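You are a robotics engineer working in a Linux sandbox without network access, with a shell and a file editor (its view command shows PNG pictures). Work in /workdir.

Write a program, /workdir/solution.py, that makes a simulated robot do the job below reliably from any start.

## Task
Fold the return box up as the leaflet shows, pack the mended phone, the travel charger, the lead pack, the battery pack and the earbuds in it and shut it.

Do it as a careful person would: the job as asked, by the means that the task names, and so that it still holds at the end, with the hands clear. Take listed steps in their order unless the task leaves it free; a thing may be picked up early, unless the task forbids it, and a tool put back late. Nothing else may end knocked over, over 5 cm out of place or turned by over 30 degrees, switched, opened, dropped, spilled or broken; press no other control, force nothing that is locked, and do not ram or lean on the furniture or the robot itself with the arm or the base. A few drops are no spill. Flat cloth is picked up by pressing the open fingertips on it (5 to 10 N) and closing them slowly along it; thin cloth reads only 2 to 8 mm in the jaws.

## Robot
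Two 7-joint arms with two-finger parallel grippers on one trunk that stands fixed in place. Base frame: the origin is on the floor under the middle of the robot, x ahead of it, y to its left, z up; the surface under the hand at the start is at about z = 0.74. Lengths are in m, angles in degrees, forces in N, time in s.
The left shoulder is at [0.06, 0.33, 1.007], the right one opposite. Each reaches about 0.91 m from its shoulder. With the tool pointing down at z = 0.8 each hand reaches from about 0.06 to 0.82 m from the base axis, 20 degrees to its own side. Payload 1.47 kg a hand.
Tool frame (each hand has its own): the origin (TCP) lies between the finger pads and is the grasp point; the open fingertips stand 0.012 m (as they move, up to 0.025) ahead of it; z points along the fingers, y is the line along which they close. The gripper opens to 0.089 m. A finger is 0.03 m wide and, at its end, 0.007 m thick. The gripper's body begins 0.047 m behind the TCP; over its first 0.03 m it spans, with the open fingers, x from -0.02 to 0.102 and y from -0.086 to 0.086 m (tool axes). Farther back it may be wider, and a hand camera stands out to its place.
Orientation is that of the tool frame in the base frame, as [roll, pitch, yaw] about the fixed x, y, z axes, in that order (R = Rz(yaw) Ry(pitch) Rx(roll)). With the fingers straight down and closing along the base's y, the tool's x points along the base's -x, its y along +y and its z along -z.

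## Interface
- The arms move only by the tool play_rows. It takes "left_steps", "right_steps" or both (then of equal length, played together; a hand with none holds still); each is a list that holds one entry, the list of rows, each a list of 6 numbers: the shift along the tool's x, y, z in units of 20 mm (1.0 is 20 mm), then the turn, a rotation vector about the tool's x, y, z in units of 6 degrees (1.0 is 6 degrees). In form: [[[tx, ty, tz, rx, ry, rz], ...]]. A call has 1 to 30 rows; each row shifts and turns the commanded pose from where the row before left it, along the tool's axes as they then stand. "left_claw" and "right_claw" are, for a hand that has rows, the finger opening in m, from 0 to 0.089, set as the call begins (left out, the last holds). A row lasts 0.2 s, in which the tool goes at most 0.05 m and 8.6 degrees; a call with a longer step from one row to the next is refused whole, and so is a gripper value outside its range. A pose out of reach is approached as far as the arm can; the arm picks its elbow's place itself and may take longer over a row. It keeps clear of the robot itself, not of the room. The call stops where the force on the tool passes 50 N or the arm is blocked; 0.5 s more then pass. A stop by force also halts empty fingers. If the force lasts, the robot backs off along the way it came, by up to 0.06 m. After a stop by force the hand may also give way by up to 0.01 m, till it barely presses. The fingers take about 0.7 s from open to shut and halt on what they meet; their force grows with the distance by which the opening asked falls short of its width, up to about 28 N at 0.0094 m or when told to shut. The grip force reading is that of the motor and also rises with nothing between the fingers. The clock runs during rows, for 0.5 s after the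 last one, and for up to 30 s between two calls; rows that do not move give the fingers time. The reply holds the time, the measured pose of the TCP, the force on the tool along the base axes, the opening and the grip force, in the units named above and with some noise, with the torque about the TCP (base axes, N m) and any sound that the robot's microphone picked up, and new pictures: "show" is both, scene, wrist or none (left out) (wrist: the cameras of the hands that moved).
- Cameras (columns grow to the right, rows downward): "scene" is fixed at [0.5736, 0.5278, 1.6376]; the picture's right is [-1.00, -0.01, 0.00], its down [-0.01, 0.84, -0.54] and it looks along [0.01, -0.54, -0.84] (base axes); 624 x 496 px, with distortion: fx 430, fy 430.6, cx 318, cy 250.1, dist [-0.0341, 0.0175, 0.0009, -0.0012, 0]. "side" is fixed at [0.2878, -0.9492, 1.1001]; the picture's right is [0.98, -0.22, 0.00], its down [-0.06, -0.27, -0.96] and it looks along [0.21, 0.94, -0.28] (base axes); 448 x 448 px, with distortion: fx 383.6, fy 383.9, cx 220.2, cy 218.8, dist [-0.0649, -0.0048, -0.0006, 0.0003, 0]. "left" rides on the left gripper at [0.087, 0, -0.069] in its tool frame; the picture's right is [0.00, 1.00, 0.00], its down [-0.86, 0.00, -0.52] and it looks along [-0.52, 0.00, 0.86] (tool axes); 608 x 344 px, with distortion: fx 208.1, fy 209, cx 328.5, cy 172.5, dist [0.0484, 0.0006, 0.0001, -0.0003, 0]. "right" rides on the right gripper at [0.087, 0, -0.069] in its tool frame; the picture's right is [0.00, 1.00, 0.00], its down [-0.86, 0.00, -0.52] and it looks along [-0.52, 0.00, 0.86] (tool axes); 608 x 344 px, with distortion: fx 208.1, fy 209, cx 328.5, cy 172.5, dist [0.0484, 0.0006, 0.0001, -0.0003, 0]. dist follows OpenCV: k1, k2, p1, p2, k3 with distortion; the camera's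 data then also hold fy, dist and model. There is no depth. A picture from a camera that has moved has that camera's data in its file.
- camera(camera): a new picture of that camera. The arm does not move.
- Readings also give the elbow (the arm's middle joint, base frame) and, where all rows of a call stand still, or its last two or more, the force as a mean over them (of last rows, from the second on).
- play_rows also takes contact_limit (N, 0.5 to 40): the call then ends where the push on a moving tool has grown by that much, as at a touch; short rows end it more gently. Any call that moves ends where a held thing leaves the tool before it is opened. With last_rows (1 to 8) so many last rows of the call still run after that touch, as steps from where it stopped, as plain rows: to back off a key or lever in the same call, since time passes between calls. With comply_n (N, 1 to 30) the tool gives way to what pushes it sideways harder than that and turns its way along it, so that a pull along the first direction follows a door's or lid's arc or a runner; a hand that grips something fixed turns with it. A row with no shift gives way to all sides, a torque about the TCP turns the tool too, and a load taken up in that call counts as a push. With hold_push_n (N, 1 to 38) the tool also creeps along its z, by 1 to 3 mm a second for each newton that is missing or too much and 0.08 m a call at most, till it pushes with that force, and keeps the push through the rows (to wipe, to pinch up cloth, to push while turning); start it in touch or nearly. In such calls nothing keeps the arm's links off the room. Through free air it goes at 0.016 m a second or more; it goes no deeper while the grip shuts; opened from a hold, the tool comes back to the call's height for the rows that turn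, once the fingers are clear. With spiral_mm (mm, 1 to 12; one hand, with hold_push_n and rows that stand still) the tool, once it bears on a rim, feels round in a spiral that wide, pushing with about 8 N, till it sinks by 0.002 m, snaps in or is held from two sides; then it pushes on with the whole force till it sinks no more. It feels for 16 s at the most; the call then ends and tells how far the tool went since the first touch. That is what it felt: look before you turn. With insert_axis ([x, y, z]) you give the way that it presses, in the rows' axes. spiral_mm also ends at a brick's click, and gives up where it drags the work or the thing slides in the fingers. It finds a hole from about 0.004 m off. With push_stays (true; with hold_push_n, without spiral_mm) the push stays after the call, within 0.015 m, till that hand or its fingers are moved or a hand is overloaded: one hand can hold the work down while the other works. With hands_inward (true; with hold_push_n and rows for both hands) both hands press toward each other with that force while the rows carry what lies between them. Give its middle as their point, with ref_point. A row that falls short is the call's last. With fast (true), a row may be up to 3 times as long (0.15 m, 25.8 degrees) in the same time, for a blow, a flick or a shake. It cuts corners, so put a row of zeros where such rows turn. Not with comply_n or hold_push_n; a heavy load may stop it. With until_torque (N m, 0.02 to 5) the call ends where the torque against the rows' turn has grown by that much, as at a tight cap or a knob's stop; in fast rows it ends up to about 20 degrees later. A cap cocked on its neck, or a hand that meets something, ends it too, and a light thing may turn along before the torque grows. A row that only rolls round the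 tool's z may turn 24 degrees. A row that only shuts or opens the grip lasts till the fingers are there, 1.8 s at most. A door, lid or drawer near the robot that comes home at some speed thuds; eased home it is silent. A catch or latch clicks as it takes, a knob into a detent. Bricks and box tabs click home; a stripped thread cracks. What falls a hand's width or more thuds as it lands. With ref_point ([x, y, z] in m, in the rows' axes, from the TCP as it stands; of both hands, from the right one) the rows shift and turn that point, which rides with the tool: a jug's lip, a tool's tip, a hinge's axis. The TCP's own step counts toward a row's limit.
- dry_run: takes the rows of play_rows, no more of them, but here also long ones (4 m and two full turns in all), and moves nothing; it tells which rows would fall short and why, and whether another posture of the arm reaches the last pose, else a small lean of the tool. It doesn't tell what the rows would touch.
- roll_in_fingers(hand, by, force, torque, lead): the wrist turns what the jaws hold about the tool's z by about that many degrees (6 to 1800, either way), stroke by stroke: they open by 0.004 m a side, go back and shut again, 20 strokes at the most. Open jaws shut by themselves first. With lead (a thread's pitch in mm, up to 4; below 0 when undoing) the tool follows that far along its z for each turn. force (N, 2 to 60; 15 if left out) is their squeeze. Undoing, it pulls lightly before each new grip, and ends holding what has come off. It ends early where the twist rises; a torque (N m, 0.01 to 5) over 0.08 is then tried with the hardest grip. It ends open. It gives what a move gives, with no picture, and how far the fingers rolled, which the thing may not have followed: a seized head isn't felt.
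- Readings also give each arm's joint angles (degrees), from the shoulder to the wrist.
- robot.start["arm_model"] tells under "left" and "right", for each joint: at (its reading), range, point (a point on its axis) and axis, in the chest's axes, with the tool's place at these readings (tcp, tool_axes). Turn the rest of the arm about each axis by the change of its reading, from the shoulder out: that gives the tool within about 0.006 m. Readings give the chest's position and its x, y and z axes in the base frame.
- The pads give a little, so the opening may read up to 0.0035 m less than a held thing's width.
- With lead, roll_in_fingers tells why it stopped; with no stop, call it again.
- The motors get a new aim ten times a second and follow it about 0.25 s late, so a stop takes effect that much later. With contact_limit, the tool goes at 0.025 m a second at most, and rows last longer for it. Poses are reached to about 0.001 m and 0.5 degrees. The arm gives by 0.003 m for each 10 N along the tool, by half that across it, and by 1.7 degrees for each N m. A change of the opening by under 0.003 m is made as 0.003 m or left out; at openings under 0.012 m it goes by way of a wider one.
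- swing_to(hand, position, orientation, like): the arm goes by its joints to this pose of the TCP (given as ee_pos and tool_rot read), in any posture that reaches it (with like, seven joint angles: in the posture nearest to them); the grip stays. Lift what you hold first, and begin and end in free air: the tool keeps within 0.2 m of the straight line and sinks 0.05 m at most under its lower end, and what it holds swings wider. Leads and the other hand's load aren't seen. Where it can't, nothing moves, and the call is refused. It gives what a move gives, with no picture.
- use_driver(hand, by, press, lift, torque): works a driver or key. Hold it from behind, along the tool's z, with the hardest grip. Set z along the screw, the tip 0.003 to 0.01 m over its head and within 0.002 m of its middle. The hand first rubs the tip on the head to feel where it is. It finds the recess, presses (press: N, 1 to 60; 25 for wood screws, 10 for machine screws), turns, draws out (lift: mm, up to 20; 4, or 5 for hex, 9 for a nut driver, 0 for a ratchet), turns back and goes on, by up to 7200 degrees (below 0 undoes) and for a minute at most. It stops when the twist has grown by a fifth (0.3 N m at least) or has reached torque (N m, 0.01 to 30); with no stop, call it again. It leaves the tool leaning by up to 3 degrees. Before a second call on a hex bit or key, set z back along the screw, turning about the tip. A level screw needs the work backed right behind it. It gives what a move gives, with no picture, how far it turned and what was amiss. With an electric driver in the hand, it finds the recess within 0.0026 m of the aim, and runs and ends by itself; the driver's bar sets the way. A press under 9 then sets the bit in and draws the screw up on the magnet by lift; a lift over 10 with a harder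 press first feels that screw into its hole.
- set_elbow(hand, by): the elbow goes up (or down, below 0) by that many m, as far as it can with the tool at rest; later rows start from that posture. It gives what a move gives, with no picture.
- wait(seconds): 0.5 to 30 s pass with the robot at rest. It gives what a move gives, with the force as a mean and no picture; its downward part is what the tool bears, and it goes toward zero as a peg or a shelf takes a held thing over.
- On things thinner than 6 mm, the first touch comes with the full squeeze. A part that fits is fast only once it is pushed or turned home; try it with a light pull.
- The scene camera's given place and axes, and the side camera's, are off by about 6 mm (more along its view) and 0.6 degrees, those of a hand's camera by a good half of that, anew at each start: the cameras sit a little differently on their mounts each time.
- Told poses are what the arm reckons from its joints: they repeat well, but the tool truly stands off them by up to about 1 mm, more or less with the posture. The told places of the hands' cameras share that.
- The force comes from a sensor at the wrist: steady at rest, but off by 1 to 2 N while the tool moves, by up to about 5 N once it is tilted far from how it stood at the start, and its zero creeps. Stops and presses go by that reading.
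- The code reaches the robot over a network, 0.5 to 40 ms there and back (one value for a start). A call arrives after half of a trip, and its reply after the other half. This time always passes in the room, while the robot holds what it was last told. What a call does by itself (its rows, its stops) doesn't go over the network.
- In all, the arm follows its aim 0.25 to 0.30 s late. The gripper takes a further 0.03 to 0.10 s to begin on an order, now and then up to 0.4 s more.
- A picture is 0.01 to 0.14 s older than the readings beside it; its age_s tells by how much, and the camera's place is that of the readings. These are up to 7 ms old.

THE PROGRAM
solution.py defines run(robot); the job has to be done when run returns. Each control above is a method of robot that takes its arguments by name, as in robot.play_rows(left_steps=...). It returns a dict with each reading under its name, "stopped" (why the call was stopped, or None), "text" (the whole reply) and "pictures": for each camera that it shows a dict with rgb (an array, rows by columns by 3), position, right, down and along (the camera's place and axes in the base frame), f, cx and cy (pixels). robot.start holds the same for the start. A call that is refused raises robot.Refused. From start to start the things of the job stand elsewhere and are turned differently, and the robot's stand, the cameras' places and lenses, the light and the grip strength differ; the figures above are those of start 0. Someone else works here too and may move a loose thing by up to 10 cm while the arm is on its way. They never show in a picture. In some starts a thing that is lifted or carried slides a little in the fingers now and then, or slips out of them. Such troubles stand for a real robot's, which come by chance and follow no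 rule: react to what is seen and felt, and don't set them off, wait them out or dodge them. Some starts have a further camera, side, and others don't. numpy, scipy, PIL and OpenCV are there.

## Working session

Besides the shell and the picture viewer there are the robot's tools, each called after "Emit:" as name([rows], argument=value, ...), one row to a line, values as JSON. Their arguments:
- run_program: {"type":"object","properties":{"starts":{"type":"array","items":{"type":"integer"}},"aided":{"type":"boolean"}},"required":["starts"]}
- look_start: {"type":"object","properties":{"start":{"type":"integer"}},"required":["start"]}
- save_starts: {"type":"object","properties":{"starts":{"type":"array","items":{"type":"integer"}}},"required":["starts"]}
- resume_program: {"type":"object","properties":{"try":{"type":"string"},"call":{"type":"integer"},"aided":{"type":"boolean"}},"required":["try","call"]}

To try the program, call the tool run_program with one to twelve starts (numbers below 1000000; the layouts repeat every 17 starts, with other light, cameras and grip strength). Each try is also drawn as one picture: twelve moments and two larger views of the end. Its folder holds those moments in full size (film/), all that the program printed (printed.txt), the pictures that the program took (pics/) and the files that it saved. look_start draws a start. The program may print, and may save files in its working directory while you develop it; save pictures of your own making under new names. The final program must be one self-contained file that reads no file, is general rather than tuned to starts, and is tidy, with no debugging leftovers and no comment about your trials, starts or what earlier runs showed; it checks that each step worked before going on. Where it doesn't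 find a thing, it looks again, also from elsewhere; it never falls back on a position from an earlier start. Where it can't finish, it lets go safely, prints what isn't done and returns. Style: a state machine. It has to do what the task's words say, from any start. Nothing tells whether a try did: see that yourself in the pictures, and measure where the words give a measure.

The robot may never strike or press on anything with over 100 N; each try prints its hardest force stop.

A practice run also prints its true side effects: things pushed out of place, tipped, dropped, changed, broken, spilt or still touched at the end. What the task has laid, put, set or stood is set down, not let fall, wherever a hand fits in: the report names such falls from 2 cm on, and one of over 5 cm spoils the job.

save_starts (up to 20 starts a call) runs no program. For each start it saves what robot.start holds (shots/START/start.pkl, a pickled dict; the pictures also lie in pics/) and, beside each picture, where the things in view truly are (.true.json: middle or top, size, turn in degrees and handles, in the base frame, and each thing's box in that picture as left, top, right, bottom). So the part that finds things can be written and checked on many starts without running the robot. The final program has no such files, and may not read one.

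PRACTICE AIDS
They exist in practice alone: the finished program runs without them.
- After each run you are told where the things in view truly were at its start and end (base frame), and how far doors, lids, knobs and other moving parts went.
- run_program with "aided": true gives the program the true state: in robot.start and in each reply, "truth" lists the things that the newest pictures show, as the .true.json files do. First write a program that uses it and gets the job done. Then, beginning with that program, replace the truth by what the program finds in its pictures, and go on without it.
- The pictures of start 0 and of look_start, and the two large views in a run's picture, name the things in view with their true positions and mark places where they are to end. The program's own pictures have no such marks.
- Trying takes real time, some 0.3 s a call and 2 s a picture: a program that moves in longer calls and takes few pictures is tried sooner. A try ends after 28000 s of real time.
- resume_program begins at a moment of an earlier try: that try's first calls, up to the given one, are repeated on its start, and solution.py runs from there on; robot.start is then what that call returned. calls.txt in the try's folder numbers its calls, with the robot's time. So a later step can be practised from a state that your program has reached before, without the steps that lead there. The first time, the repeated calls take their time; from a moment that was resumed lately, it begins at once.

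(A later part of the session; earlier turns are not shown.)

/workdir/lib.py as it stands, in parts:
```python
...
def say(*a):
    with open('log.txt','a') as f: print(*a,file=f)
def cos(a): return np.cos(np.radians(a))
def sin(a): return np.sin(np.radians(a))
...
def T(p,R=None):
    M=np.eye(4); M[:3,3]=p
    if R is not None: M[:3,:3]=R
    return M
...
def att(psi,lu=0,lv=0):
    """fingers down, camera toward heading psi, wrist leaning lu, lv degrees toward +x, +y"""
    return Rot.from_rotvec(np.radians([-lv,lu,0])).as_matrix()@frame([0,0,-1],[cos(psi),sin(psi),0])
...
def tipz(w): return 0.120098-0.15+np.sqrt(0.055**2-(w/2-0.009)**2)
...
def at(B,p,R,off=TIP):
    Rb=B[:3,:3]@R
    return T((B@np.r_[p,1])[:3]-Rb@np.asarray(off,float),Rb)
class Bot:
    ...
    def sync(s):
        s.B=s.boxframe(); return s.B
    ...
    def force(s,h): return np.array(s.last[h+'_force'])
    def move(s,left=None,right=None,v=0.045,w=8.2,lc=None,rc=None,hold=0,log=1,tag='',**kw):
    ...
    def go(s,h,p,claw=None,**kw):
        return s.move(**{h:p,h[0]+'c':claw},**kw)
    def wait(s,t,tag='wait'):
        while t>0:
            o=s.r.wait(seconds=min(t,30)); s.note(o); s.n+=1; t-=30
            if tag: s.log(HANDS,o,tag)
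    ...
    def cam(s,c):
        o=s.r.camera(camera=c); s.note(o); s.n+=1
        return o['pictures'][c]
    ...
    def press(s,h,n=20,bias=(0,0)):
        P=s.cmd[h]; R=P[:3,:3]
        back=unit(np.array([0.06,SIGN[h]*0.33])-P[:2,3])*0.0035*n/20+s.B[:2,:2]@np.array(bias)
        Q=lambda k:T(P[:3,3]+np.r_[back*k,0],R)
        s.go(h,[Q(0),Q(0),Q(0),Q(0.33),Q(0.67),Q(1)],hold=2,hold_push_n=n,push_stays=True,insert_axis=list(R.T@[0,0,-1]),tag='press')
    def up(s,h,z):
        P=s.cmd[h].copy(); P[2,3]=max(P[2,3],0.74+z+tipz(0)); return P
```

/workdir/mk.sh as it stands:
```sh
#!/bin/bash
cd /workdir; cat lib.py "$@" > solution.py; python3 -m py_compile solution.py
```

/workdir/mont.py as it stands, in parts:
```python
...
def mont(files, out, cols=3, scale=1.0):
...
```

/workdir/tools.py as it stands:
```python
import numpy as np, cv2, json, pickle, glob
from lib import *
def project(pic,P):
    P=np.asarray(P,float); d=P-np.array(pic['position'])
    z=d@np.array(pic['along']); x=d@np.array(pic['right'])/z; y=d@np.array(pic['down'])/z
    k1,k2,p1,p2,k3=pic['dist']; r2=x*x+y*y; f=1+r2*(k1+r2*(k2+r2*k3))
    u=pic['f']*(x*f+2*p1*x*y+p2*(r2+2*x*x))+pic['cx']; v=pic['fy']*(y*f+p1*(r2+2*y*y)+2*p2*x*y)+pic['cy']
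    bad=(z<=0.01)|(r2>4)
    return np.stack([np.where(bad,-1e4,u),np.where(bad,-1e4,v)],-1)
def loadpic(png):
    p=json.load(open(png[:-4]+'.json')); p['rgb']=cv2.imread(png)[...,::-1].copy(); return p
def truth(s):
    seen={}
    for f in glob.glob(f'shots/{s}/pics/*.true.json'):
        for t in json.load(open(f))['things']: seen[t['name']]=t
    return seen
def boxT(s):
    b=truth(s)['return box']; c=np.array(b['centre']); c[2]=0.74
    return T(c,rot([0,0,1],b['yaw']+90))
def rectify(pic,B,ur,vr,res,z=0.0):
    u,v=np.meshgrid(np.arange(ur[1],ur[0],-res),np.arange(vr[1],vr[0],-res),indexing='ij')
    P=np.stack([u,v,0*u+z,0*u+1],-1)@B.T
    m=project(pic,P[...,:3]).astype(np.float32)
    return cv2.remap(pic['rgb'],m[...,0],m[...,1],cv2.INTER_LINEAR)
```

```bash
cd /workdir && ls runs runs/034_start11 runs/034_start11/film && cat runs/034_start11/log.txt && cat runs/032_start11/log.txt | tail -30
```

```text
runs:
002_start3
003_start3
004_start15
004_start3
005_start15
005_start3
005_start4
006_start3
007_start15
007_start3
008_start3
009_start11
009_start3
010_start11
010_start13
011_start11
012_start11
013_start11
014_start11
015_start11
016_start11
017_start11
017_start13
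018_start11
019_start11
020_start11
021_start11
022_start11
023_start11
024_start11
025_start11
026_start11
027_start11
028_start11
029_start11
030_start11
031_start11
032_start11
033_start11
034_start11

runs/034_start11:
calls.txt
film
film.png
log.txt
pics
printed.txt
solution.py

runs/034_start11/film:
00_217s.png
01_229s.png
02_255s.png
03_270s.png
04_303s.png
05_321s.png
06_341s.png
07_341s.png
08_373s.png
09_373s.png
10_400s.png
11_400s.png
#3 348s  L(209,21,75.5) F(0,0,-0) R(-77,-1,33.5) F(-1,-0,-1) w70.1 | RS89 LS89 LLW90 RLW94 WT85 FW89 LF53 BW37 box(1,1,0,t0)
#5 350s a60 L(153,21,112.2) F(1,0,-1) R(-77,-1,33.9) F(-1,-1,-0) w70.1 | RS89 LS89 LLW90 RLW94 WT85 FW89 LF53 L3 BW60 box(1,1,0,t0)
#6 351s a90 L(74,20,134.1) F(1,-0,-1) R(-77,-1,33.8) F(-1,-0,-0) w70.1 | RS89 LS89 LLW90 RLW94 WT85 FW89 LF53 L7 BW88 box(1,1,0,t0)
#8 352s l(20, 0.075, 10) L(52,20,120.2) F(2,0,2) R(-77,-1,33.7) F(-3,-1,0) w70.1 | RS89 LLW90 RLW94 LBE90 WT85 FW89 LF53 L20 BW91 IW94 box(0,0,0,t0)
#9 353s l(40, 0.06, 20) L(38,20,97.0) F(2,-0,2) R(-77,-0,33.6) F(-3,-1,-0) w70.1 | LS89 LLW90 RLW94 LBE90 WT85 FW89 LF53 L40 BW91 IW94 box(1,-0,0,t0)
#10 354s l(64, 0.05) L(31,20,72.9) F(1,-1,2) R(-76,-0,33.8) F(-2,-0,-1) w70.1 | LS89 LLW90 RLW94 LBE90 WT85 FW89 LF53 L64 BW90 IW94 box(1,1,0,t0)
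call 10
#12 356s  L(31,21,72.6) F(0,-0,2) R(-94,0,94.7) F(-0,-0,-0) w70.1 | LS89 LLW90 RBE90 LBE90 WT85 FW89 LF53 L65 BW90 IW94 box(1,1,0,t0)
#13 357s f(-0.067, 0.076) L(31,21,72.1) F(0,0,-0) R(-80,-0,75.8) F(-1,0,0) w70.1 | LS89 LLW90 RBE90 LBE90 WT85 FW89 LF62 L67 BW90 IW94 box(1,1,0,t0)
#14 358s f(-0.053, 0.057) L(32,21,72.3) F(0,0,-0) R(-67,-0,56.9) F(-1,-1,1) w70.1 | LS89 LLW90 LBE89 WT85 FW89 LF71 L77 BW86 IW94 box(10,-0,0,t0)
#15 359s f(-0.046, 0.0535) L(32,21,72.3) F(-0,0,-1) R(-60,0,53.6) F(-3,-0,3) w70.1 | LS89 LLW90 LBE89 WT85 FW89 LF70 L79 BW86 IW94 box(19,0,0,t0)
#17 360s l72 L(30,20,66.9) F(2,-1,2) R(-60,0,52.5) F(-3,0,1) w70.1 | LS89 LLW90 LBE89 WT85 FW89 LF65 L80 BW86 IW94 box(19,0,0,t0)
#18 361s l80 L(26,20,59.9) F(0,-1,2) R(-62,-0,52.4) F(-1,-0,-0) w70.1 | LS89 LLW90 LBE90 WT85 FW89 LF48 L84 BW90 IW94 box(19,0,0,t0)
#19 362s l87 L(26,20,55.5) F(-0,3,8) R(-66,0,52.3) F(-0,-0,0) w70.1 | LS89 LLW90 LBE90 WT85 FW89 LF31 L86 BW89 IW94 box(19,0,0,t0)
call 19
#20 363s  L(26,20,55.3) F(-0,2,8) R(-52,-0,55.9) F(-1,-0,1) w70.1 | LS89 LLW90 LBE90 WT85 FW89 LF29 L87 BW89 IW94 box(19,0,0,t0)
#21 365s press R(-50,-0,53.0) F(-1,-1,12) w71.6 | LS89 LLW90 LBE89 WT85 FW89 LF8 L90 BW87 IW94 box(19,0,0,t0)
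#22 366s  L(14,22,98.5) F(1,2,-1) R(-51,-0,52.8) F(-0,-2,11) w71.6 | LS89 LLW90 LBE89 WT85 FW89 LF8 L90 BW87 IW94 box(19,0,0,t0)
#23 373s wait L(14,21,99.0) F(1,3,-1) R(-51,-1,52.8) F(-1,-3,11) w71.6 | LS89 LLW90 LBE89 WT85 FW89 LF8 L90 BW88 IW94 box(19,0,0,t0)
call 24
#25 374s  R(-52,-1,118.0) F(-0,-0,-0) w70.1 stopped in row 2 (right hand): the held thing left the tool; the commanded pose is now the measured one | LS89 LLW90 LBE89 WT85 FW89 LF28 L68 BW84 IW94 box(19,0,0,t0)
#26 379s wait L(14,21,99.4) F(0,-0,-0) R(-52,-1,118.0) F(-0,0,-0) w70.1 | LS89 LLW90 LBE89 WT85 FW89 LF28 L68 BW84 IW94 box(19,0,0,t0)
#27 400s wait L(14,21,99.5) F(0,0,-0) R(-52,-1,118.0) F(-0,-0,-0) w70.1 | LS89 LLW90 LBE89 WT85 FW89 LF28 L68 BW84 IW94 box(19,0,0,t0)
#4 287s  L(228,50,54.2) F(0,0,-0) R(-74,-60,55.2) F(-0,-0,-0) | WT85 IW94 RBE83 FW89 RS89 RFE90 LLW90 LF100 box(0,0,0,t0)
#5 290s press R(-74,-60,49.0) F(-1,-0,20) | WT85 IW94 RBE83 FW89 RS89 RFE90 LLW90 LF100 box(0,0,0,t0)
#7 291s a45 L(178,50,87.0) F(1,0,-0) R(-74,-60,49.0) F(-2,-1,21) | WT85 IW94 RBE86 FW90 RS89 RFE90 LLW90 LF101 L3 box(-1,0,1,t0)
#8 292s a65 L(133,49,119.7) F(1,1,-0) R(-74,-60,48.9) F(-3,-1,21) | WT85 IW94 FW90 RS89 BW64 RFE90 LLW90 LF101 L6 box(-1,0,1,t1)
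#9 293s a85 L(80,49,133.4) F(2,-0,-0) R(-75,-60,48.8) F(-3,-2,21) | WT85 IW94 FW90 RS89 RFE91 LLW90 LBE89 LF101 L8 box(-1,0,1,t2)
#10 294s a92 L(61,49,134.5) F(2,0,-0) R(-75,-60,48.8) F(-3,-2,21) | WT85 IW94 FW90 RS89 RFE90 LLW90 LF101 L7 RLW94 box(-1,0,1,t2)
#12 295s l20 L(39,49,129.5) F(2,-0,0) | WT85 IW94 FW90 RS89 RFE90 LLW90 LF101 L19 RLW94 box(-1,0,1,t2)
#13 296s l38 L(16,49,116.2) F(2,-0,0) | WT85 IW94 FW90 RS89 RFE90 LLW90 LF101 L36 RLW94 box(-1,0,1,t2)
#14 297s l45 L(8,49,109.4) F(2,0,1) | WT85 IW94 FW90 RS89 RFE90 LLW90 LF101 L42 RLW94 box(-1,0,1,t2)
#15 298s l52 L(2,49,102.2) F(2,-1,1) | WT85 IW94 FW90 RS89 RFE90 LLW90 LF101 L49 RLW94 box(-1,0,1,t1)
#16 299s l60 L(-5,49,91.7) F(2,0,1) | WT85 IW94 FW90 RS89 RFE90 LLW90 LF101 L58 RLW94 box(-1,0,1,t1)
#17 300s l68 L(-11,49,80.6) F(2,-0,1) | WT85 IW94 FW90 RFE90 LLW90 LF100 L67 RLW94 LS89 box(-1,0,1,t0)
#18 301s l75 L(-14,49,71.8) F(0,1,1) | WT85 IW94 FW90 RFE90 LLW90 LF100 L74 RLW94 LS89 box(-1,0,1,t0)
#19 302s l82 L(-16,49,61.6) F(1,-0,1) | WT85 IW94 FW89 RFE90 LLW90 LF100 L81 RLW94 LS89 box(-1,0,1,t0)
#20 303s l88 L(-17,48,52.2) F(0,0,1) | WT85 IW94 FW89 RFE90 LLW90 LBE90 LF100 L88 LS89 box(-1,0,1,t0)
#21 304s l91 L(-17,48,48.4) F(1,0,2) | WT85 IW94 FW89 RFE90 LLW90 LBE90 LF100 L91 LS89 box(-1,0,1,t0)
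#22 312s wait L(-17,48,48.0) F(1,0,1) R(-74,-60,49.0) F(-2,-0,20) | WT85 IW94 FW89 RFE90 LLW90 LBE90 LF100 L91 LS89 box(-1,0,1,t0)
call 23
#24 313s off L(-17,49,55.3) F(1,-0,0) | WT85 IW94 FW89 RFE90 LLW90 LF100 L86 RLW94 LS89 box(-1,0,1,t0)
#25 315s off L(-17,49,65.0) F(0,-0,0) | WT85 IW94 FW89 RFE90 LLW90 LF100 L82 RLW94 LS89 box(-1,0,1,t0)
#26 316s off L(-17,50,79.9) F(0,0,0) | WT85 IW94 FW89 RFE90 LLW90 LF100 L75 RLW94 LS89 box(-1,0,1,t0)
#27 317s off L(-17,50,110.2) F(0,0,-0) | WT85 IW94 FW89 RS89 RFE90 LLW90 LF100 L63 RLW94 box(-1,0,1,t0)
#29 320s wait L(-17,50,110.2) F(1,-0,-0) R(-74,-60,49.0) F(-2,-0,20) | WT85 IW94 FW89 RS89 RFE90 LLW90 LF100 L63 RLW94 box(-1,0,1,t0)
```

View /workdir/start0/pics/000_scene.png

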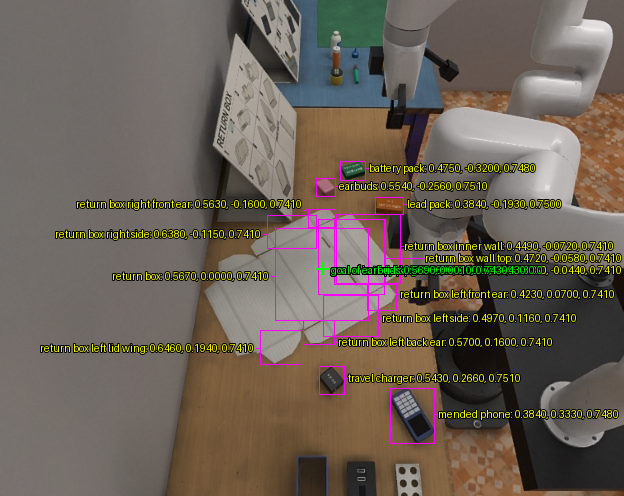

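```bash
cd /workdir && cat > exp/e20.py <<'EOF'
def run(robot):
    b=Bot(robot); b.cam('scene'); b.sync(); h='left'; VL=0.02
    eL=np.array([-0.0147,0,tipz(0)])
    Lp=lambda u,z,lv=0:at(b.B,[u,VL,z],att(0,0,lv),eL)
    G=lambda u,z,lu=0,w=0.07:at(b.B,[u,0.0,z],att(180,lu,0),[-0.0147,0,tipz(w)])
    Q=lambda l,r,lv=25:Lp(0.0615-r*sin(l)+0.0014*cos(l),0.0486+r*cos(l)+0.0014*sin(l),lv)
    b.go(h,Q(60,0.05),log=2)
    Hu,Hz=0.0615-0.1127*sin(60),0.0486+0.1127*cos(60)
    F=lambda t:G(Hu-0.039*sin(t)-0.0013,max(0.054,Hz+0.039*cos(t)-0.012))
    b.go('right',[G(-0.09,0.045,-22),G(-0.085,0.078,0)],log=2)
    for tt in ((113,122,130),(138,146),(154,162)):
        b.go('right',[F(t) for t in tt],tag=f'f{tt[-1]}',log=2,hold=1)
        if np.linalg.norm(b.force('right'))>20: return
    b.cam('right')
    for l,u in ((66,-0.049),(72,-0.049),(78,-0.051)):
        b.move(left=Q(l,0.05),right=G(u,0.054),tag=f'l{l}',log=2,hold=1)
        if np.linalg.norm(b.force(h))>25: return
    say('call',b.n)
    b.go('right',[G(-0.065,0.056),G(-0.065,0.085)],log=2)
    b.go(h,Q(84,0.05),log=2)
    b.go('right',[G(-0.038,0.085),G(-0.038,0.065),G(-0.038,0.056)],log=2)
    b.press('right',12)
    b.go(h,Lp(0.0,0.1,25),log=2)
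    b.wait(8); b.cam('scene'); say('call',b.n)
    b.go('right',b.up('right',0.12),show='both')
    b.wait(5); b.wait(20); b.cam('scene'); b.cam('right'); b.wait(1)
EOF
./mk.sh exp/e20.py
```

```text
(no output)
```

Emit:
resume_program(try="034_start11", call=177, aided=true)

```text
start 11: the program ran to its end; ended at 406 s after 23 calls; force stops 0; side effects: none; picture: runs/035_start11/film.png
truly, at the start (base frame, m): return box middle [0.382, 0.005, 0.741], turned -69.0 degrees; mended phone middle [0.39, 0.286, 0.748], turned 107.0 degrees; return box inside top [0.383, 0.006, 0.743], turned -69.0 degrees; travel charger middle [0.274, 0.201, 0.751], turned -164.0 degrees; lead pack middle [0.33, -0.325, 0.75], turned -154.0 degrees; battery pack middle [0.458, -0.26, 0.748], turned -18.0 degrees; earbuds middle [0.264, -0.198, 0.751], turned 10.0 degrees; return box left side middle [0.334, 0.132, 0.741], turned to 0.0 degrees (shut 90.0, open 0.0); return box left back ear middle [0.414, 0.162, 0.741], turned to 0.0 degrees (shut 90.0, open 0.0); return box right front ear middle [0.347, -0.152, 0.741], turned to -0.0 degrees (shut 90.0, open 0.0); return box leaflet middle [0.615, -0.365, 0.873], turned -92.0 degrees; return box back wall middle [0.461, 0.035, 0.741], turned to -0.0 degrees (shut 90.0, open 0.0); return box right side middle [0.429, -0.121, 0.741], turned to 0.0 degrees (shut 90.0, open 0.0); return box left front ear middle [0.252, 0.101, 0.741], turned to -0.0 degrees (shut 90.0, open 0.0); return box front wall middle [0.302, -0.024, 0.741], turned to -0.0 degrees (shut 90.0, open 0.0); return box left lid wing middle [0.495, 0.181, 0.741], turned to 0.0 degrees (shut 90.0, open 0.0)
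truly, at the end (base frame, m): return box middle [0.399, 0.0, 0.741], turned -73.0 degrees; mended phone middle [0.42, 0.006, 0.751], turned -163.0 degrees; return box inside top [0.4, 0.001, 0.743], turned -73.0 degrees; travel charger middle [0.369, 0.024, 0.754], turned 107.0 degrees; lead pack middle [0.421, -0.076, 0.753], turned -163.0 degrees; battery pack middle [0.373, 0.075, 0.751], turned 17.0 degrees; earbuds middle [0.386, -0.035, 0.754], turned -73.0 degrees; return box lid middle [0.405, 0.002, 0.788], turned to 92.7 degrees (shut 90.0, open 0.0); return box wall top middle [0.343, -0.017, 0.789], turned to 86.6 degrees (shut 90.0, open 0.0); return box lid flap middle [0.35, -0.015, 0.769], turned to 85.5 degrees (shut 90.0, open 0.0); return box inner wall middle [0.346, -0.016, 0.766], turned to 93.9 degrees (shut 90.0, open 0.0); return box front wall middle [0.34, -0.018, 0.765], turned to 89.4 degrees (shut 90.0, open 0.0); return box back wall middle [0.459, 0.019, 0.765], turned to 87.3 degrees (shut 90.0, open 0.0); return box left lid wing middle [0.371, 0.104, 0.771], turned to 90.1 degrees (shut 90.0, open 0.0); return box left back ear middle [0.429, 0.099, 0.765], turned to 89.4 degrees (shut 90.0, open 0.0); return box left side middle [0.366, 0.107, 0.765], turned to 89.3 degrees (shut 90.0, open 0.0)
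truly, parts that move: return box left side turns from 90 (shut) to 0 (open) degrees: 0 at the start, 0 to 89.3 on the way, 89.3 at the end; return box left back ear turns from 90 (shut) to 0 (open) degrees: 0 at the start, 0 to 90.1 on the way, 89.4 at the end; return box right front ear turns from 90 (shut) to 0 (open) degrees: -0 at the start, -0 to -0 on the way, -0 at the end; return box back wall turns from 90 (shut) to 0 (open) degrees: -0 at the start, -0 to 90.6 on the way, 87.3 at the end; return box right side turns from 90 (shut) to 0 (open) degrees: 0 at the start, 0 to 88.9 on the way, 88.9 at the end; return box left front ear turns from 90 (shut) to 0 (open) degrees: -0 at the start, -0 to -0 on the way, -0 at the end; return box front wall turns from 90 (shut) to 0 (open) degrees: -0 at the start, -0 to 89.9 on the way, 89.4 at the end; return box left lid wing turns from 90 (shut) to 0 (open) degrees: 0 at the start, 0 to 90.2 on the way, 90.1 at the end
```

```bash
cd /workdir && cat runs/035_start11/log.txt; ls runs/035_start11/pics
```

```text
#2 355s  L(33,20,74.2) F(0,0,2) R(-78,-1,33.9) F(-2,0,-1) w70.1 | WT85 FW89 IW94 L62 LF53 BW90 LLW90 LBE90 LS89 box(0,-0,0,t0)
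#3 356s  L(34,20,74.3) F(-0,1,2) R(-100,-0,78.1) F(-0,-0,-0) w70.1 | WT85 FW89 IW94 L61 LF53 BW90 LLW90 LBE90 LS89 box(0,-0,0,t0)
#4 358s f130 L(35,20,74.7) F(1,0,2) R(-82,-0,68.0) F(-2,1,-0) w70.1 | WT85 FW89 IW94 L61 LF71 BW90 LLW90 LBE90 LS89 box(0,-0,0,t0)
#5 359s f146 L(35,20,74.6) F(2,-0,2) R(-74,-0,60.7) F(-3,0,-0) w70.1 | WT85 FW89 IW94 L62 LF86 BW89 LLW90 LBE90 LS89 box(0,-0,0,t0)
#6 360s f162 L(35,20,74.5) F(3,-0,2) R(-65,-0,55.8) F(-3,0,-0) w70.1 | WT85 FW89 IW94 L62 LF101 BW89 LLW90 LBE90 LS89 box(0,-0,0,t0)
#8 361s l66 L(34,20,72.7) F(3,2,8) R(-65,-0,53.2) F(-4,1,-3) w69.8 | WT85 FW89 IW94 L64 LF102 BW90 LLW90 LBE90 LS89 box(0,-0,0,t0)
#9 362s l72 L(31,20,67.1) F(4,1,6) R(-65,-1,53.2) F(-4,0,-2) w69.8 | WT85 FW89 IW94 L69 LF104 BW90 LLW90 LBE90 LS89 box(-0,-1,0,t0)
#10 363s l78 L(30,19,62.4) F(4,1,6) R(-67,-0,52.7) F(-4,-0,-2) w69.8 | WT85 FW89 IW94 L75 LF99 BW90 LLW90 LBE90 LS89 box(-0,-1,0,t0)
call 10
#11 364s  L(28,20,60.2) F(1,-0,3) R(-79,-0,85.3) F(0,0,0) w70.1 | WT85 FW89 IW94 L79 LF98 BW90 LLW90 LBE90 LS89 box(-0,-1,0,t0)
#12 364s  L(27,20,55.8) F(2,-1,2) R(-80,0,84.9) F(-0,-0,-0) w70.1 | WT85 FW89 IW94 L85 LF94 BW90 LLW90 LBE90 LS89 box(-0,-1,0,t0)
#13 366s  L(27,21,54.1) F(0,1,1) R(-52,-0,56.1) F(0,0,0) w70.1 | WT85 FW89 IW94 L88 LF92 BW89 LLW90 LBE90 LS89 box(-0,-1,0,t0)
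#14 368s press R(-52,-0,50.0) F(-1,-0,11) w71.6 | WT86 FW90 IW94 L92 LF86 BW88 LLW90 LBE89 LS89 box(-0,-1,0,t0)
#15 369s  L(15,21,99.5) F(0,2,-0) R(-52,-1,49.9) F(-2,-2,12) w71.6 | WT87 FW90 IW94 L92 LF86 BW88 LLW90 LBE89 RLW94 box(-0,-1,0,t0)
#16 377s wait L(15,21,99.6) F(1,2,-1) R(-52,-1,50.0) F(-2,-2,12) w71.6 | WT87 FW90 IW94 L93 LF86 BW87 LLW90 LBE89 RLW94 box(-0,-1,0,t0)
call 17
#18 378s  R(-54,-2,118.1) F(-1,-0,-0) w70.1 stopped in row 2 (right hand): the held thing left the tool; the commanded pose is now the measured one | WT87 FW89 IW94 L93 LF86 BW87 LLW90 LBE89 LS89 box(-0,-1,0,t0)
#19 384s wait L(15,20,100.0) F(0,-0,-0) R(-54,-2,118.3) F(-1,0,-0) w70.1 | WT87 FW89 IW94 L93 LF86 BW87 LLW90 LBE89 LS89 box(-0,-1,0,t0)
#20 404s wait L(15,20,100.0) F(0,0,-1) R(-54,-2,118.2) F(-0,-0,-0) w70.1 | WT87 FW89 IW94 L93 LF86 BW87 LLW90 LBE89 LS89 box(-0,-1,0,t0)
#23 406s wait L(15,20,100.0) F(0,0,-1) R(-54,-2,118.3) F(-0,0,-0) w70.1 | WT87 FW89 IW94 L93 LF86 BW87 LLW90 LBE89 LS89 box(-0,-1,0,t0)
222_scene.json
222_scene.png
228_right.json
228_right.png
239_scene.json
239_scene.png
240_right.json
240_right.png
240_scene.json
240_scene.png
244_scene.json
244_scene.png
245_right.json
245_right.png
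```

View /workdir/runs/035_start11/film.png

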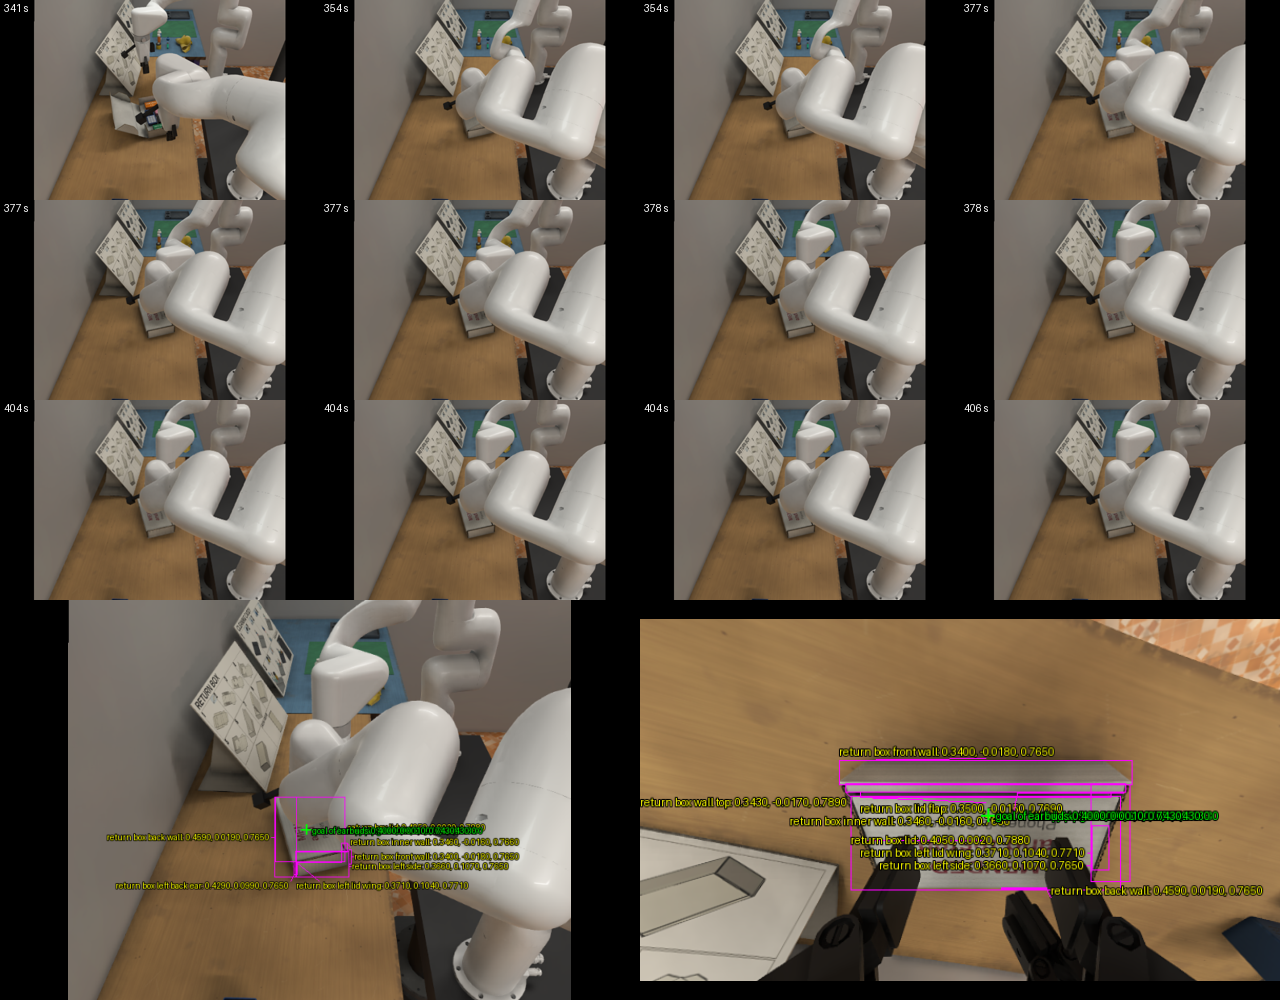

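```bash
cd /workdir && cat mont.py plan.py | head -120; ls shots shots/0 shots/0/pics; python3 mont.py v/m.png 4 0.6 $(for i in 0 1 2 3 4 5 6 7 8 9 10 11 12 13 14 15; do ls shots/$i/pics/*scene.png; done); python3 -c "
import pickle
s=pickle.load(open('shots/0/start.pkl','rb'))
import json
print(json.dumps(s['arm_model'])[:2500])"
```

```text
import sys, cv2, numpy as np
def mont(files, out, cols=3, scale=1.0):
    ims=[cv2.imread(f) if isinstance(f,str) else f for f in files]
    ims=[cv2.resize(i,None,fx=scale,fy=scale,interpolation=cv2.INTER_CUBIC if scale>1 else cv2.INTER_AREA) for i in ims]
    h=max(i.shape[0] for i in ims); w=max(i.shape[1] for i in ims)
    rows=(len(ims)+cols-1)//cols
    M=np.zeros((rows*h,cols*w,3),np.uint8)
    for k,i in enumerate(ims):
        M[k//cols*h:k//cols*h+i.shape[0],k%cols*w:k%cols*w+i.shape[1]]=i
        lab=files[k] if isinstance(files[k],str) else str(k)
        cv2.putText(M,lab[-26:],(k%cols*w+3,k//cols*h+12),0,0.4,(0,255,255),1)
    cv2.imwrite(out,M)
if __name__=='__main__':
    mont(sys.argv[4:],sys.argv[1],int(sys.argv[2]),float(sys.argv[3]))
from tools import *
from mont import mont
ims=[]
for s in range(17):
    pic=loadpic(f'shots/{s}/pics/000_scene.png')
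    im=rectify(pic,T([0,0,0.74]),(0.12,0.96),(-0.55,0.6),0.003)[...,::-1].copy()
    B=boxT(s)
    cv2.putText(im,f"{s}: {B[0,3]:.2f},{B[1,3]:.2f},{np.degrees(np.arctan2(B[1,0],B[0,0])):.0f}",(5,28),0,0.5,(0,0,255),1)
    ims.append(im)
mont(ims,'v/a.png',4,1.0)
shots:
0
1
10
11
12
13
14
15
16
2
3
4
5
6
7
8
9

shots/0:
pics
start.pkl

shots/0/pics:
000_left.json
000_left.png
000_left.true.json
000_right.json
000_right.png
000_right.true.json
000_scene.json
000_scene.png
000_scene.true.json
000_side.json
000_side.png
000_side.true.json
{"left": {"at": [38.59, -18.1, -14.57, 117.97, -4.52, 79.64, -154.46], "range": [[-175.0, 175.0], [-116.0, 118.0], [-175.0, 175.0], [-3.0, 181.0], [-175.0, 175.0], [-95.0, 178.0], [-175.0, 175.0]], "point": [[0.06, 0.33, 0.0], [0.06, 0.33, 0.0], [-0.0112, 0.3868, 0.2785], [0.0348, 0.367, 0.2943], [0.354, 0.2213, 0.3086], [0.354, 0.2213, 0.3086], [0.4226, 0.1885, 0.2116]], "axis": [[0.0, 0.0, -1.0], [0.6237, 0.7817, 0.0], [0.2429, -0.1938, -0.9505], [0.4168, 0.9056, -0.0782], [-0.8876, 0.424, 0.1801], [0.431, 0.9024, -0.0006], [0.0004, 0.0004, 1.0]], "slides": [false, false, false, false, false, false, false], "tcp": [0.4225, 0.1885, 0.0618], "tool_axes": [[-1.0, -0.0003, 0.0004], [-0.0003, 1.0, -0.0004], [-0.0004, -0.0004, -1.0]]}, "right": {"at": [83.26, -26.28, -48.06, 113.66, -19.02, 84.92, -139.87], "range": [[-175.0, 175.0], [-116.0, 118.0], [-175.0, 175.0], [-3.0, 181.0], [-175.0, 175.0], [-95.0, 178.0], [-175.0, 175.0]], "point": [[0.06, -0.33, 0.0], [0.06, -0.33, 0.0], [0.0448, -0.4589, 0.2627], [0.0873, -0.4322, 0.2782], [0.3697, -0.2279, 0.3207], [0.3697, -0.2279, 0.3207], [0.4275, -0.1786, 0.2237]], "axis": [[0.0, 0.0, 1.0], [-0.9931, 0.1173, 0.0], [-0.0519, -0.4398, 0.8966], [-0.5855, 0.7408, 0.3294], [0.7619, 0.6416, -0.0888],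 [-0.6438, 0.7652, 0.0051], [-0.0035, 0.0038, -1.0]], "slides": [false, false, false, false, false, false, false], "tcp": [0.427, -0.178, 0.0739], "tool_axes": [[-1.0, 0.0009, 0.0035], [0.0009, 1.0, 0.0038], [-0.0035, 0.0038, -1.0]]}}
```

View /workdir/v/m.png

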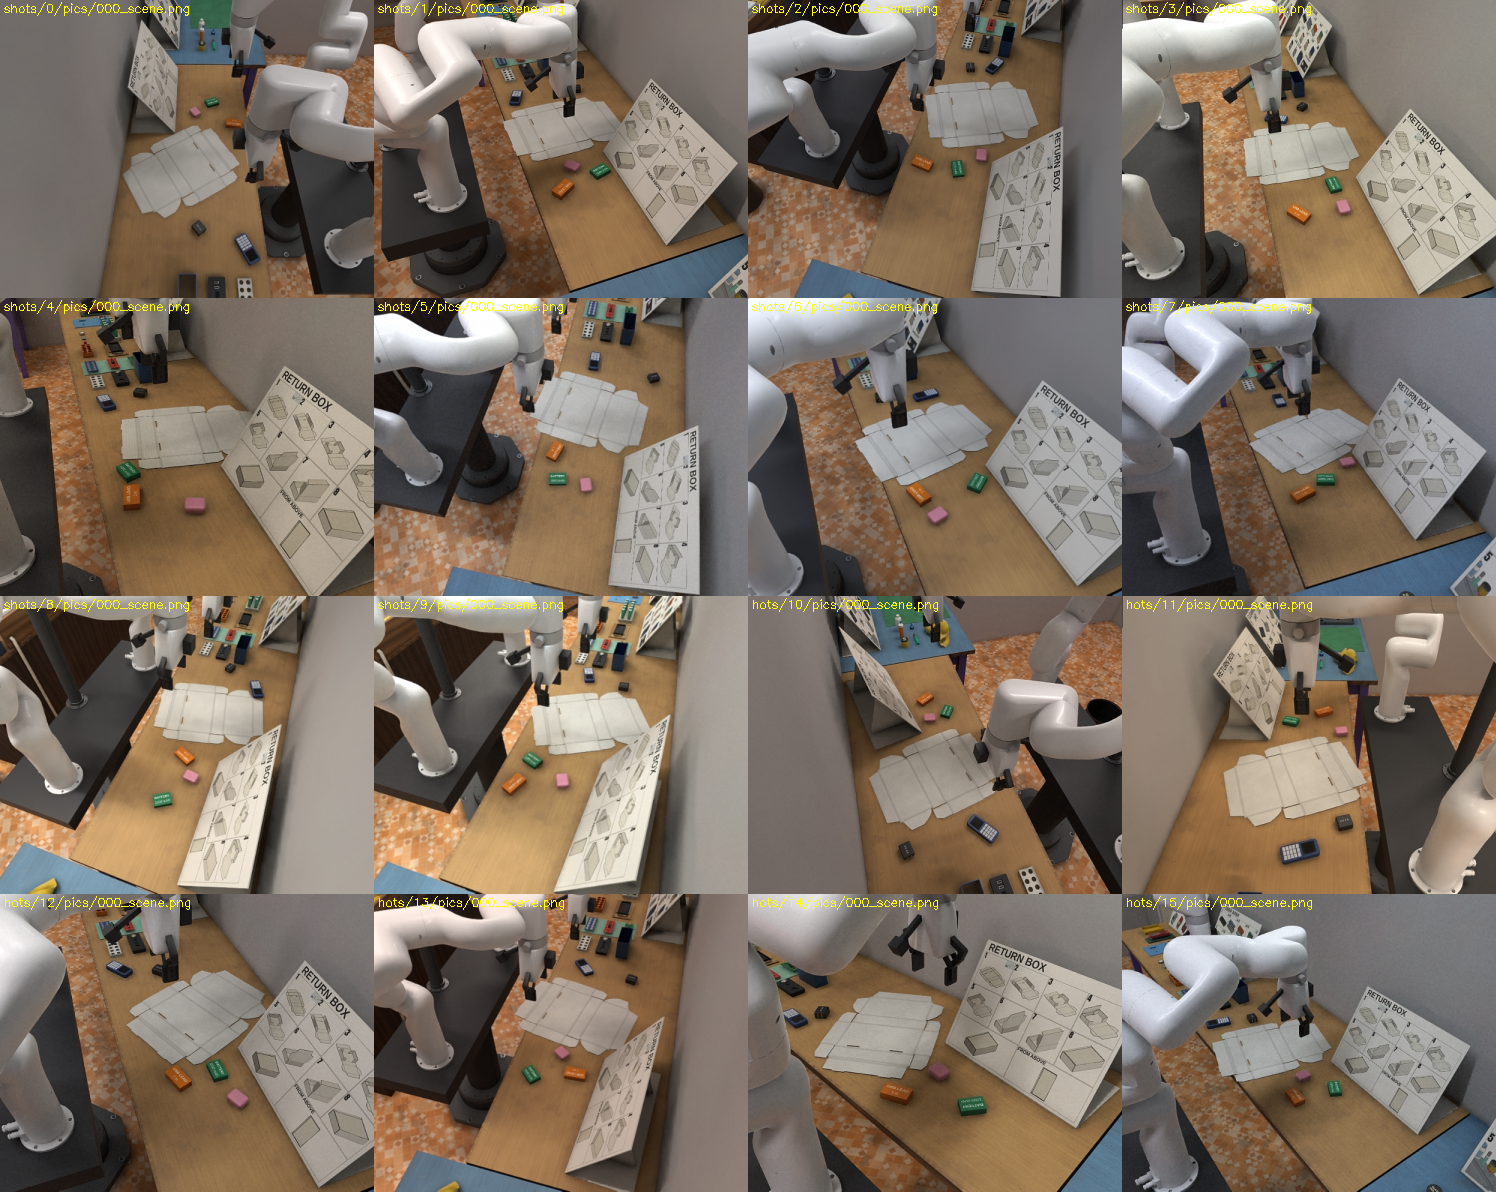

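```bash
cd /workdir && python3 mont.py v/m.png 4 0.65 $(for i in 0 2 5 8 10 11 14 15; do ls shots/$i/pics/*left.png shots/$i/pics/*right.png; done); python3 - <<'EOF'
from tools import *
for s in range(17):
    st=pickle.load(open(f'shots/{s}/start.pkl','rb'))
    t=truth(s); B=boxT(s); Bi=np.linalg.inv(B)
    o=f"{s} L{np.round(st['left_ee_pos'],2)} R{np.round(st['right_ee_pos'],2)} f{st['pictures']['left']['f']:.0f},{st['pictures']['right']['f']:.0f} {st['pictures']['left']['rgb'].shape[:2]} "
    for n in ('mended phone','travel charger','lead pack','battery pack','earbuds','return box leaflet'):
        if n in t:
            p=Bi@np.r_[t[n]['centre'],1]; o+=f"{n[0] if n[0]!='r' else 'LF'}({p[0]*1000:.0f},{p[1]*1000:.0f}) "
    print(o)
print(truth(0)['return box leaflet'], truth(0)['mended phone'])
EOF
```

```text
0 L[0.42 0.19 1.07] R[ 0.43 -0.18  1.08] f208,208 (344, 608) m(15,380) t(116,240) l(-256,-71) b(-244,-227) e(-143,-213) 
1 L[0.51 0.01 1.03] R[ 0.44 -0.34  1.01] f208,208 (344, 608) m(-69,240) t(185,207) l(-70,-316) b(72,-285) e(-6,-231) 
2 L[0.5  0.1  1.05] R[ 0.44 -0.25  1.03] f208,208 (344, 608) m(161,242) t(52,240) l(-197,-214) b(-79,-247) e(12,-207) 
3 L[0.45 0.12 1.05] R[ 0.42 -0.2   1.06] f208,208 (344, 608) m(-15,209) t(113,268) l(-14,-305) b(123,-213) e(127,-312) 
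4 L[0.43 0.17 1.01] R[ 0.43 -0.17  1.03] f208,208 (344, 608) m(-210,220) t(-92,266) l(-141,-267) b(-147,-168) e(2,-320) 
5 L[0.43 0.16 1.03] R[ 0.43 -0.17  1.05] f208,208 (344, 608) m(-7,246) t(249,238) l(-15,-218) b(28,-313) e(125,-303) 
6 L[0.44 0.13 1.01] R[ 0.4  -0.23  1.06] f208,208 (344, 608) m(170,211) t(12,286) l(-93,-210) b(72,-260) e(-85,-299) 
7 L[0.58 0.27 0.97] R[ 0.42 -0.2   1.04] f208,208 (344, 608) m(102,296) t(156,217) l(-172,-234) b(-76,-223) e(37,-204) 
8 L[0.4  0.23 1.05] R[ 0.38 -0.08  1.08] f208,208 (344, 608) m(235,155) t(115,277) l(-19,-235) b(-64,-409) e(15,-314) 
9 L[0.45 0.12 1.  ] R[ 0.42 -0.2   1.02] f208,208 (344, 608) m(102,277) t(230,167) l(-235,-263) b(-175,-176) e(-87,-273) 
10 L[0.46 0.05 0.98] R[ 0.48 -0.46  1.07] f208,208 (344, 608) m(1,242) t(239,196) l(-79,-344) b(-130,-241) e(-50,-239) LF(100,-403) 
11 L[0.38 0.09 1.08] R[ 0.39 -0.26  1.07] f208,208 (344, 608) m(108,259) t(-31,222) l(-167,-289) b(-24,-275) e(-183,-147) LF(85,-429) 
12 L[0.38 0.08 1.07] R[ 0.39 -0.25  1.08] f208,208 (344, 608) m(-14,347) t(82,240) l(-184,-158) b(-89,-208) e(-118,-307) 
13 L[0.43 0.16 1.  ] R[ 0.41 -0.22  1.05] f208,208 (344, 608) m(-37,255) t(167,266) l(164,-255) b(35,-322) e(87,-199) 
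14 L[0.45 0.1  1.04] R[ 0.47 -0.25  1.02] f208,208 (344, 608) m(42,290) t(83,217) l(-222,-112) b(-227,-290) e(-126,-195) LF(-43,-411) 
15 L[0.42 0.19 1.06] R[ 0.5  -0.26  1.02] f208,208 (344, 608) m(-112,232) t(27,209) l(41,-299) b(176,-309) e(100,-214) 
16 L[0.44 0.14 1.05] R[ 0.4  -0.22  1.06] f208,208 (344, 608) m(-132,227) t(9,267) l(-18,-381) b(-79,-305) e(58,-268) Traceback (most recent call last):
  File "<stdin>", line 10, in <module>
KeyError: 'return box leaflet'
```

View /workdir/v/m.png

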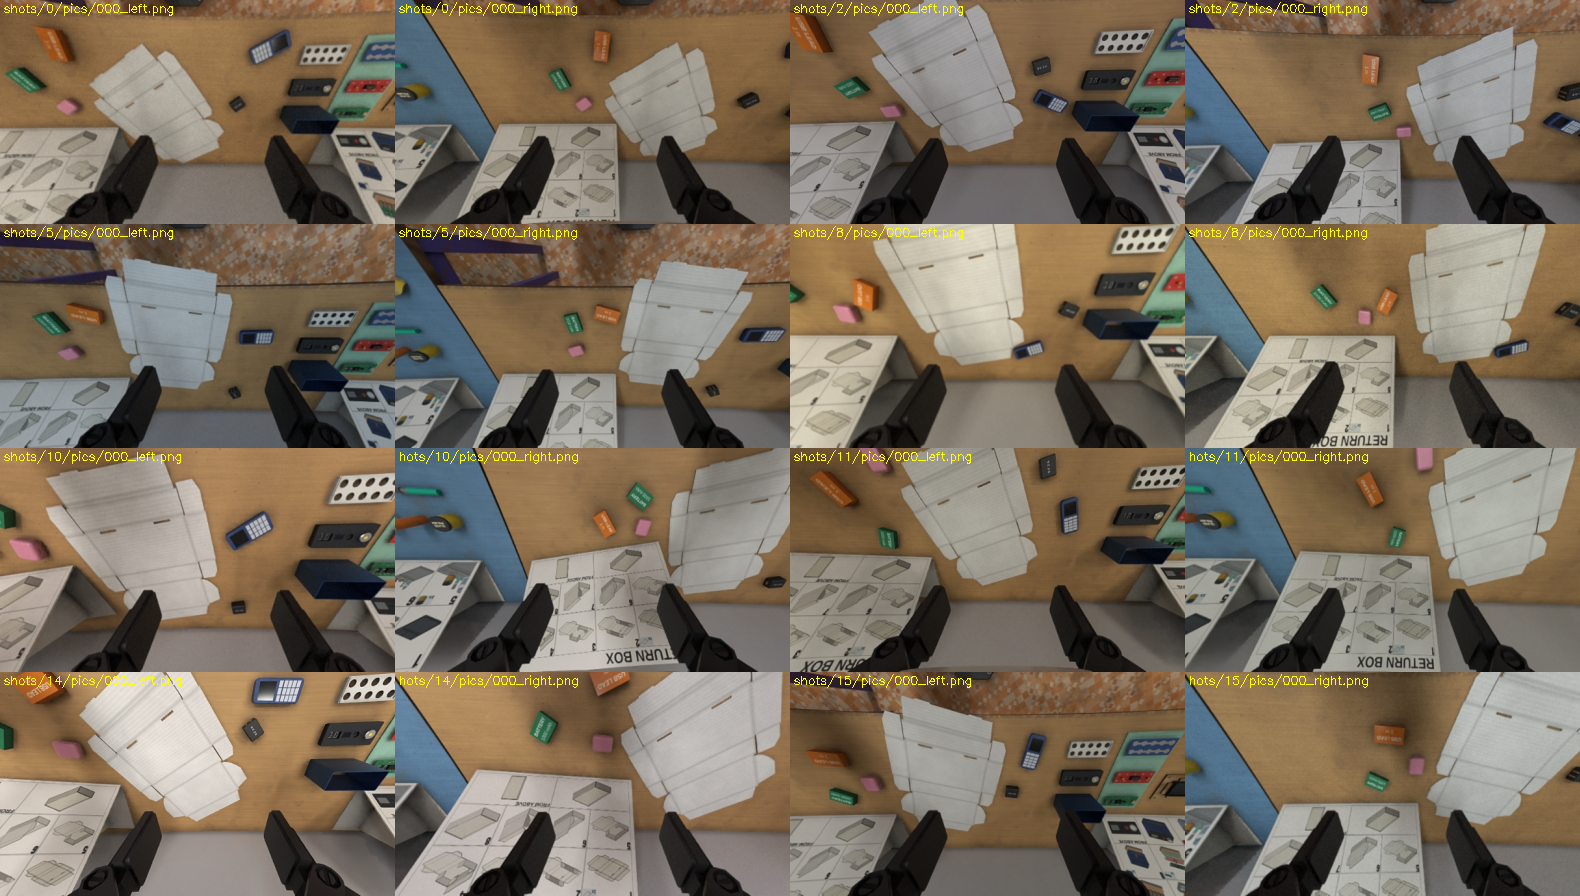

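```bash
cd /workdir && cat > plan.py <<'EOF'
from tools import *
from mont import mont
ims=[]
for s in range(17):
    acc=None
    for c in ('scene','left','right'):
        pic=loadpic(f'shots/{s}/pics/000_{c}.png')
        if c!='scene': pic['rgb'][235:]=0
        im=rectify(pic,T([0,0,0.74]),(0.16,0.96),(-0.5,0.55),0.003)[...,::-1].copy()
        if acc is None: acc=im
        else:
            m=im.sum(-1)>0
            Y=(0.55-0.003*np.arange(im.shape[1]))[None,:]+0*m
            B=boxT(s)
            m&=(Y>B[1,3]) if c=='left' else (Y<=B[1,3])
            acc[m]=im[m]
    im=acc
    for x in (0.2,0.3,0.4,0.5,0.6,0.7,0.8,0.9):
        r=int((0.96-x)/0.003); cv2.line(im,(0,r),(8,r),(0,0,255),1); cv2.line(im,(340,r),(350,r),(0,0,255),1)
    cv2.putText(im,f"{s}: {B[0,3]:.2f},{B[1,3]:.2f},{np.degrees(np.arctan2(B[1,0],B[0,0])):.0f}",(5,28),0,0.5,(0,0,255),1)
    ims.append(im)
mont(ims,'v/a.png',5,1.0)
EOF
python3 plan.py
```

```text
(no output)
```

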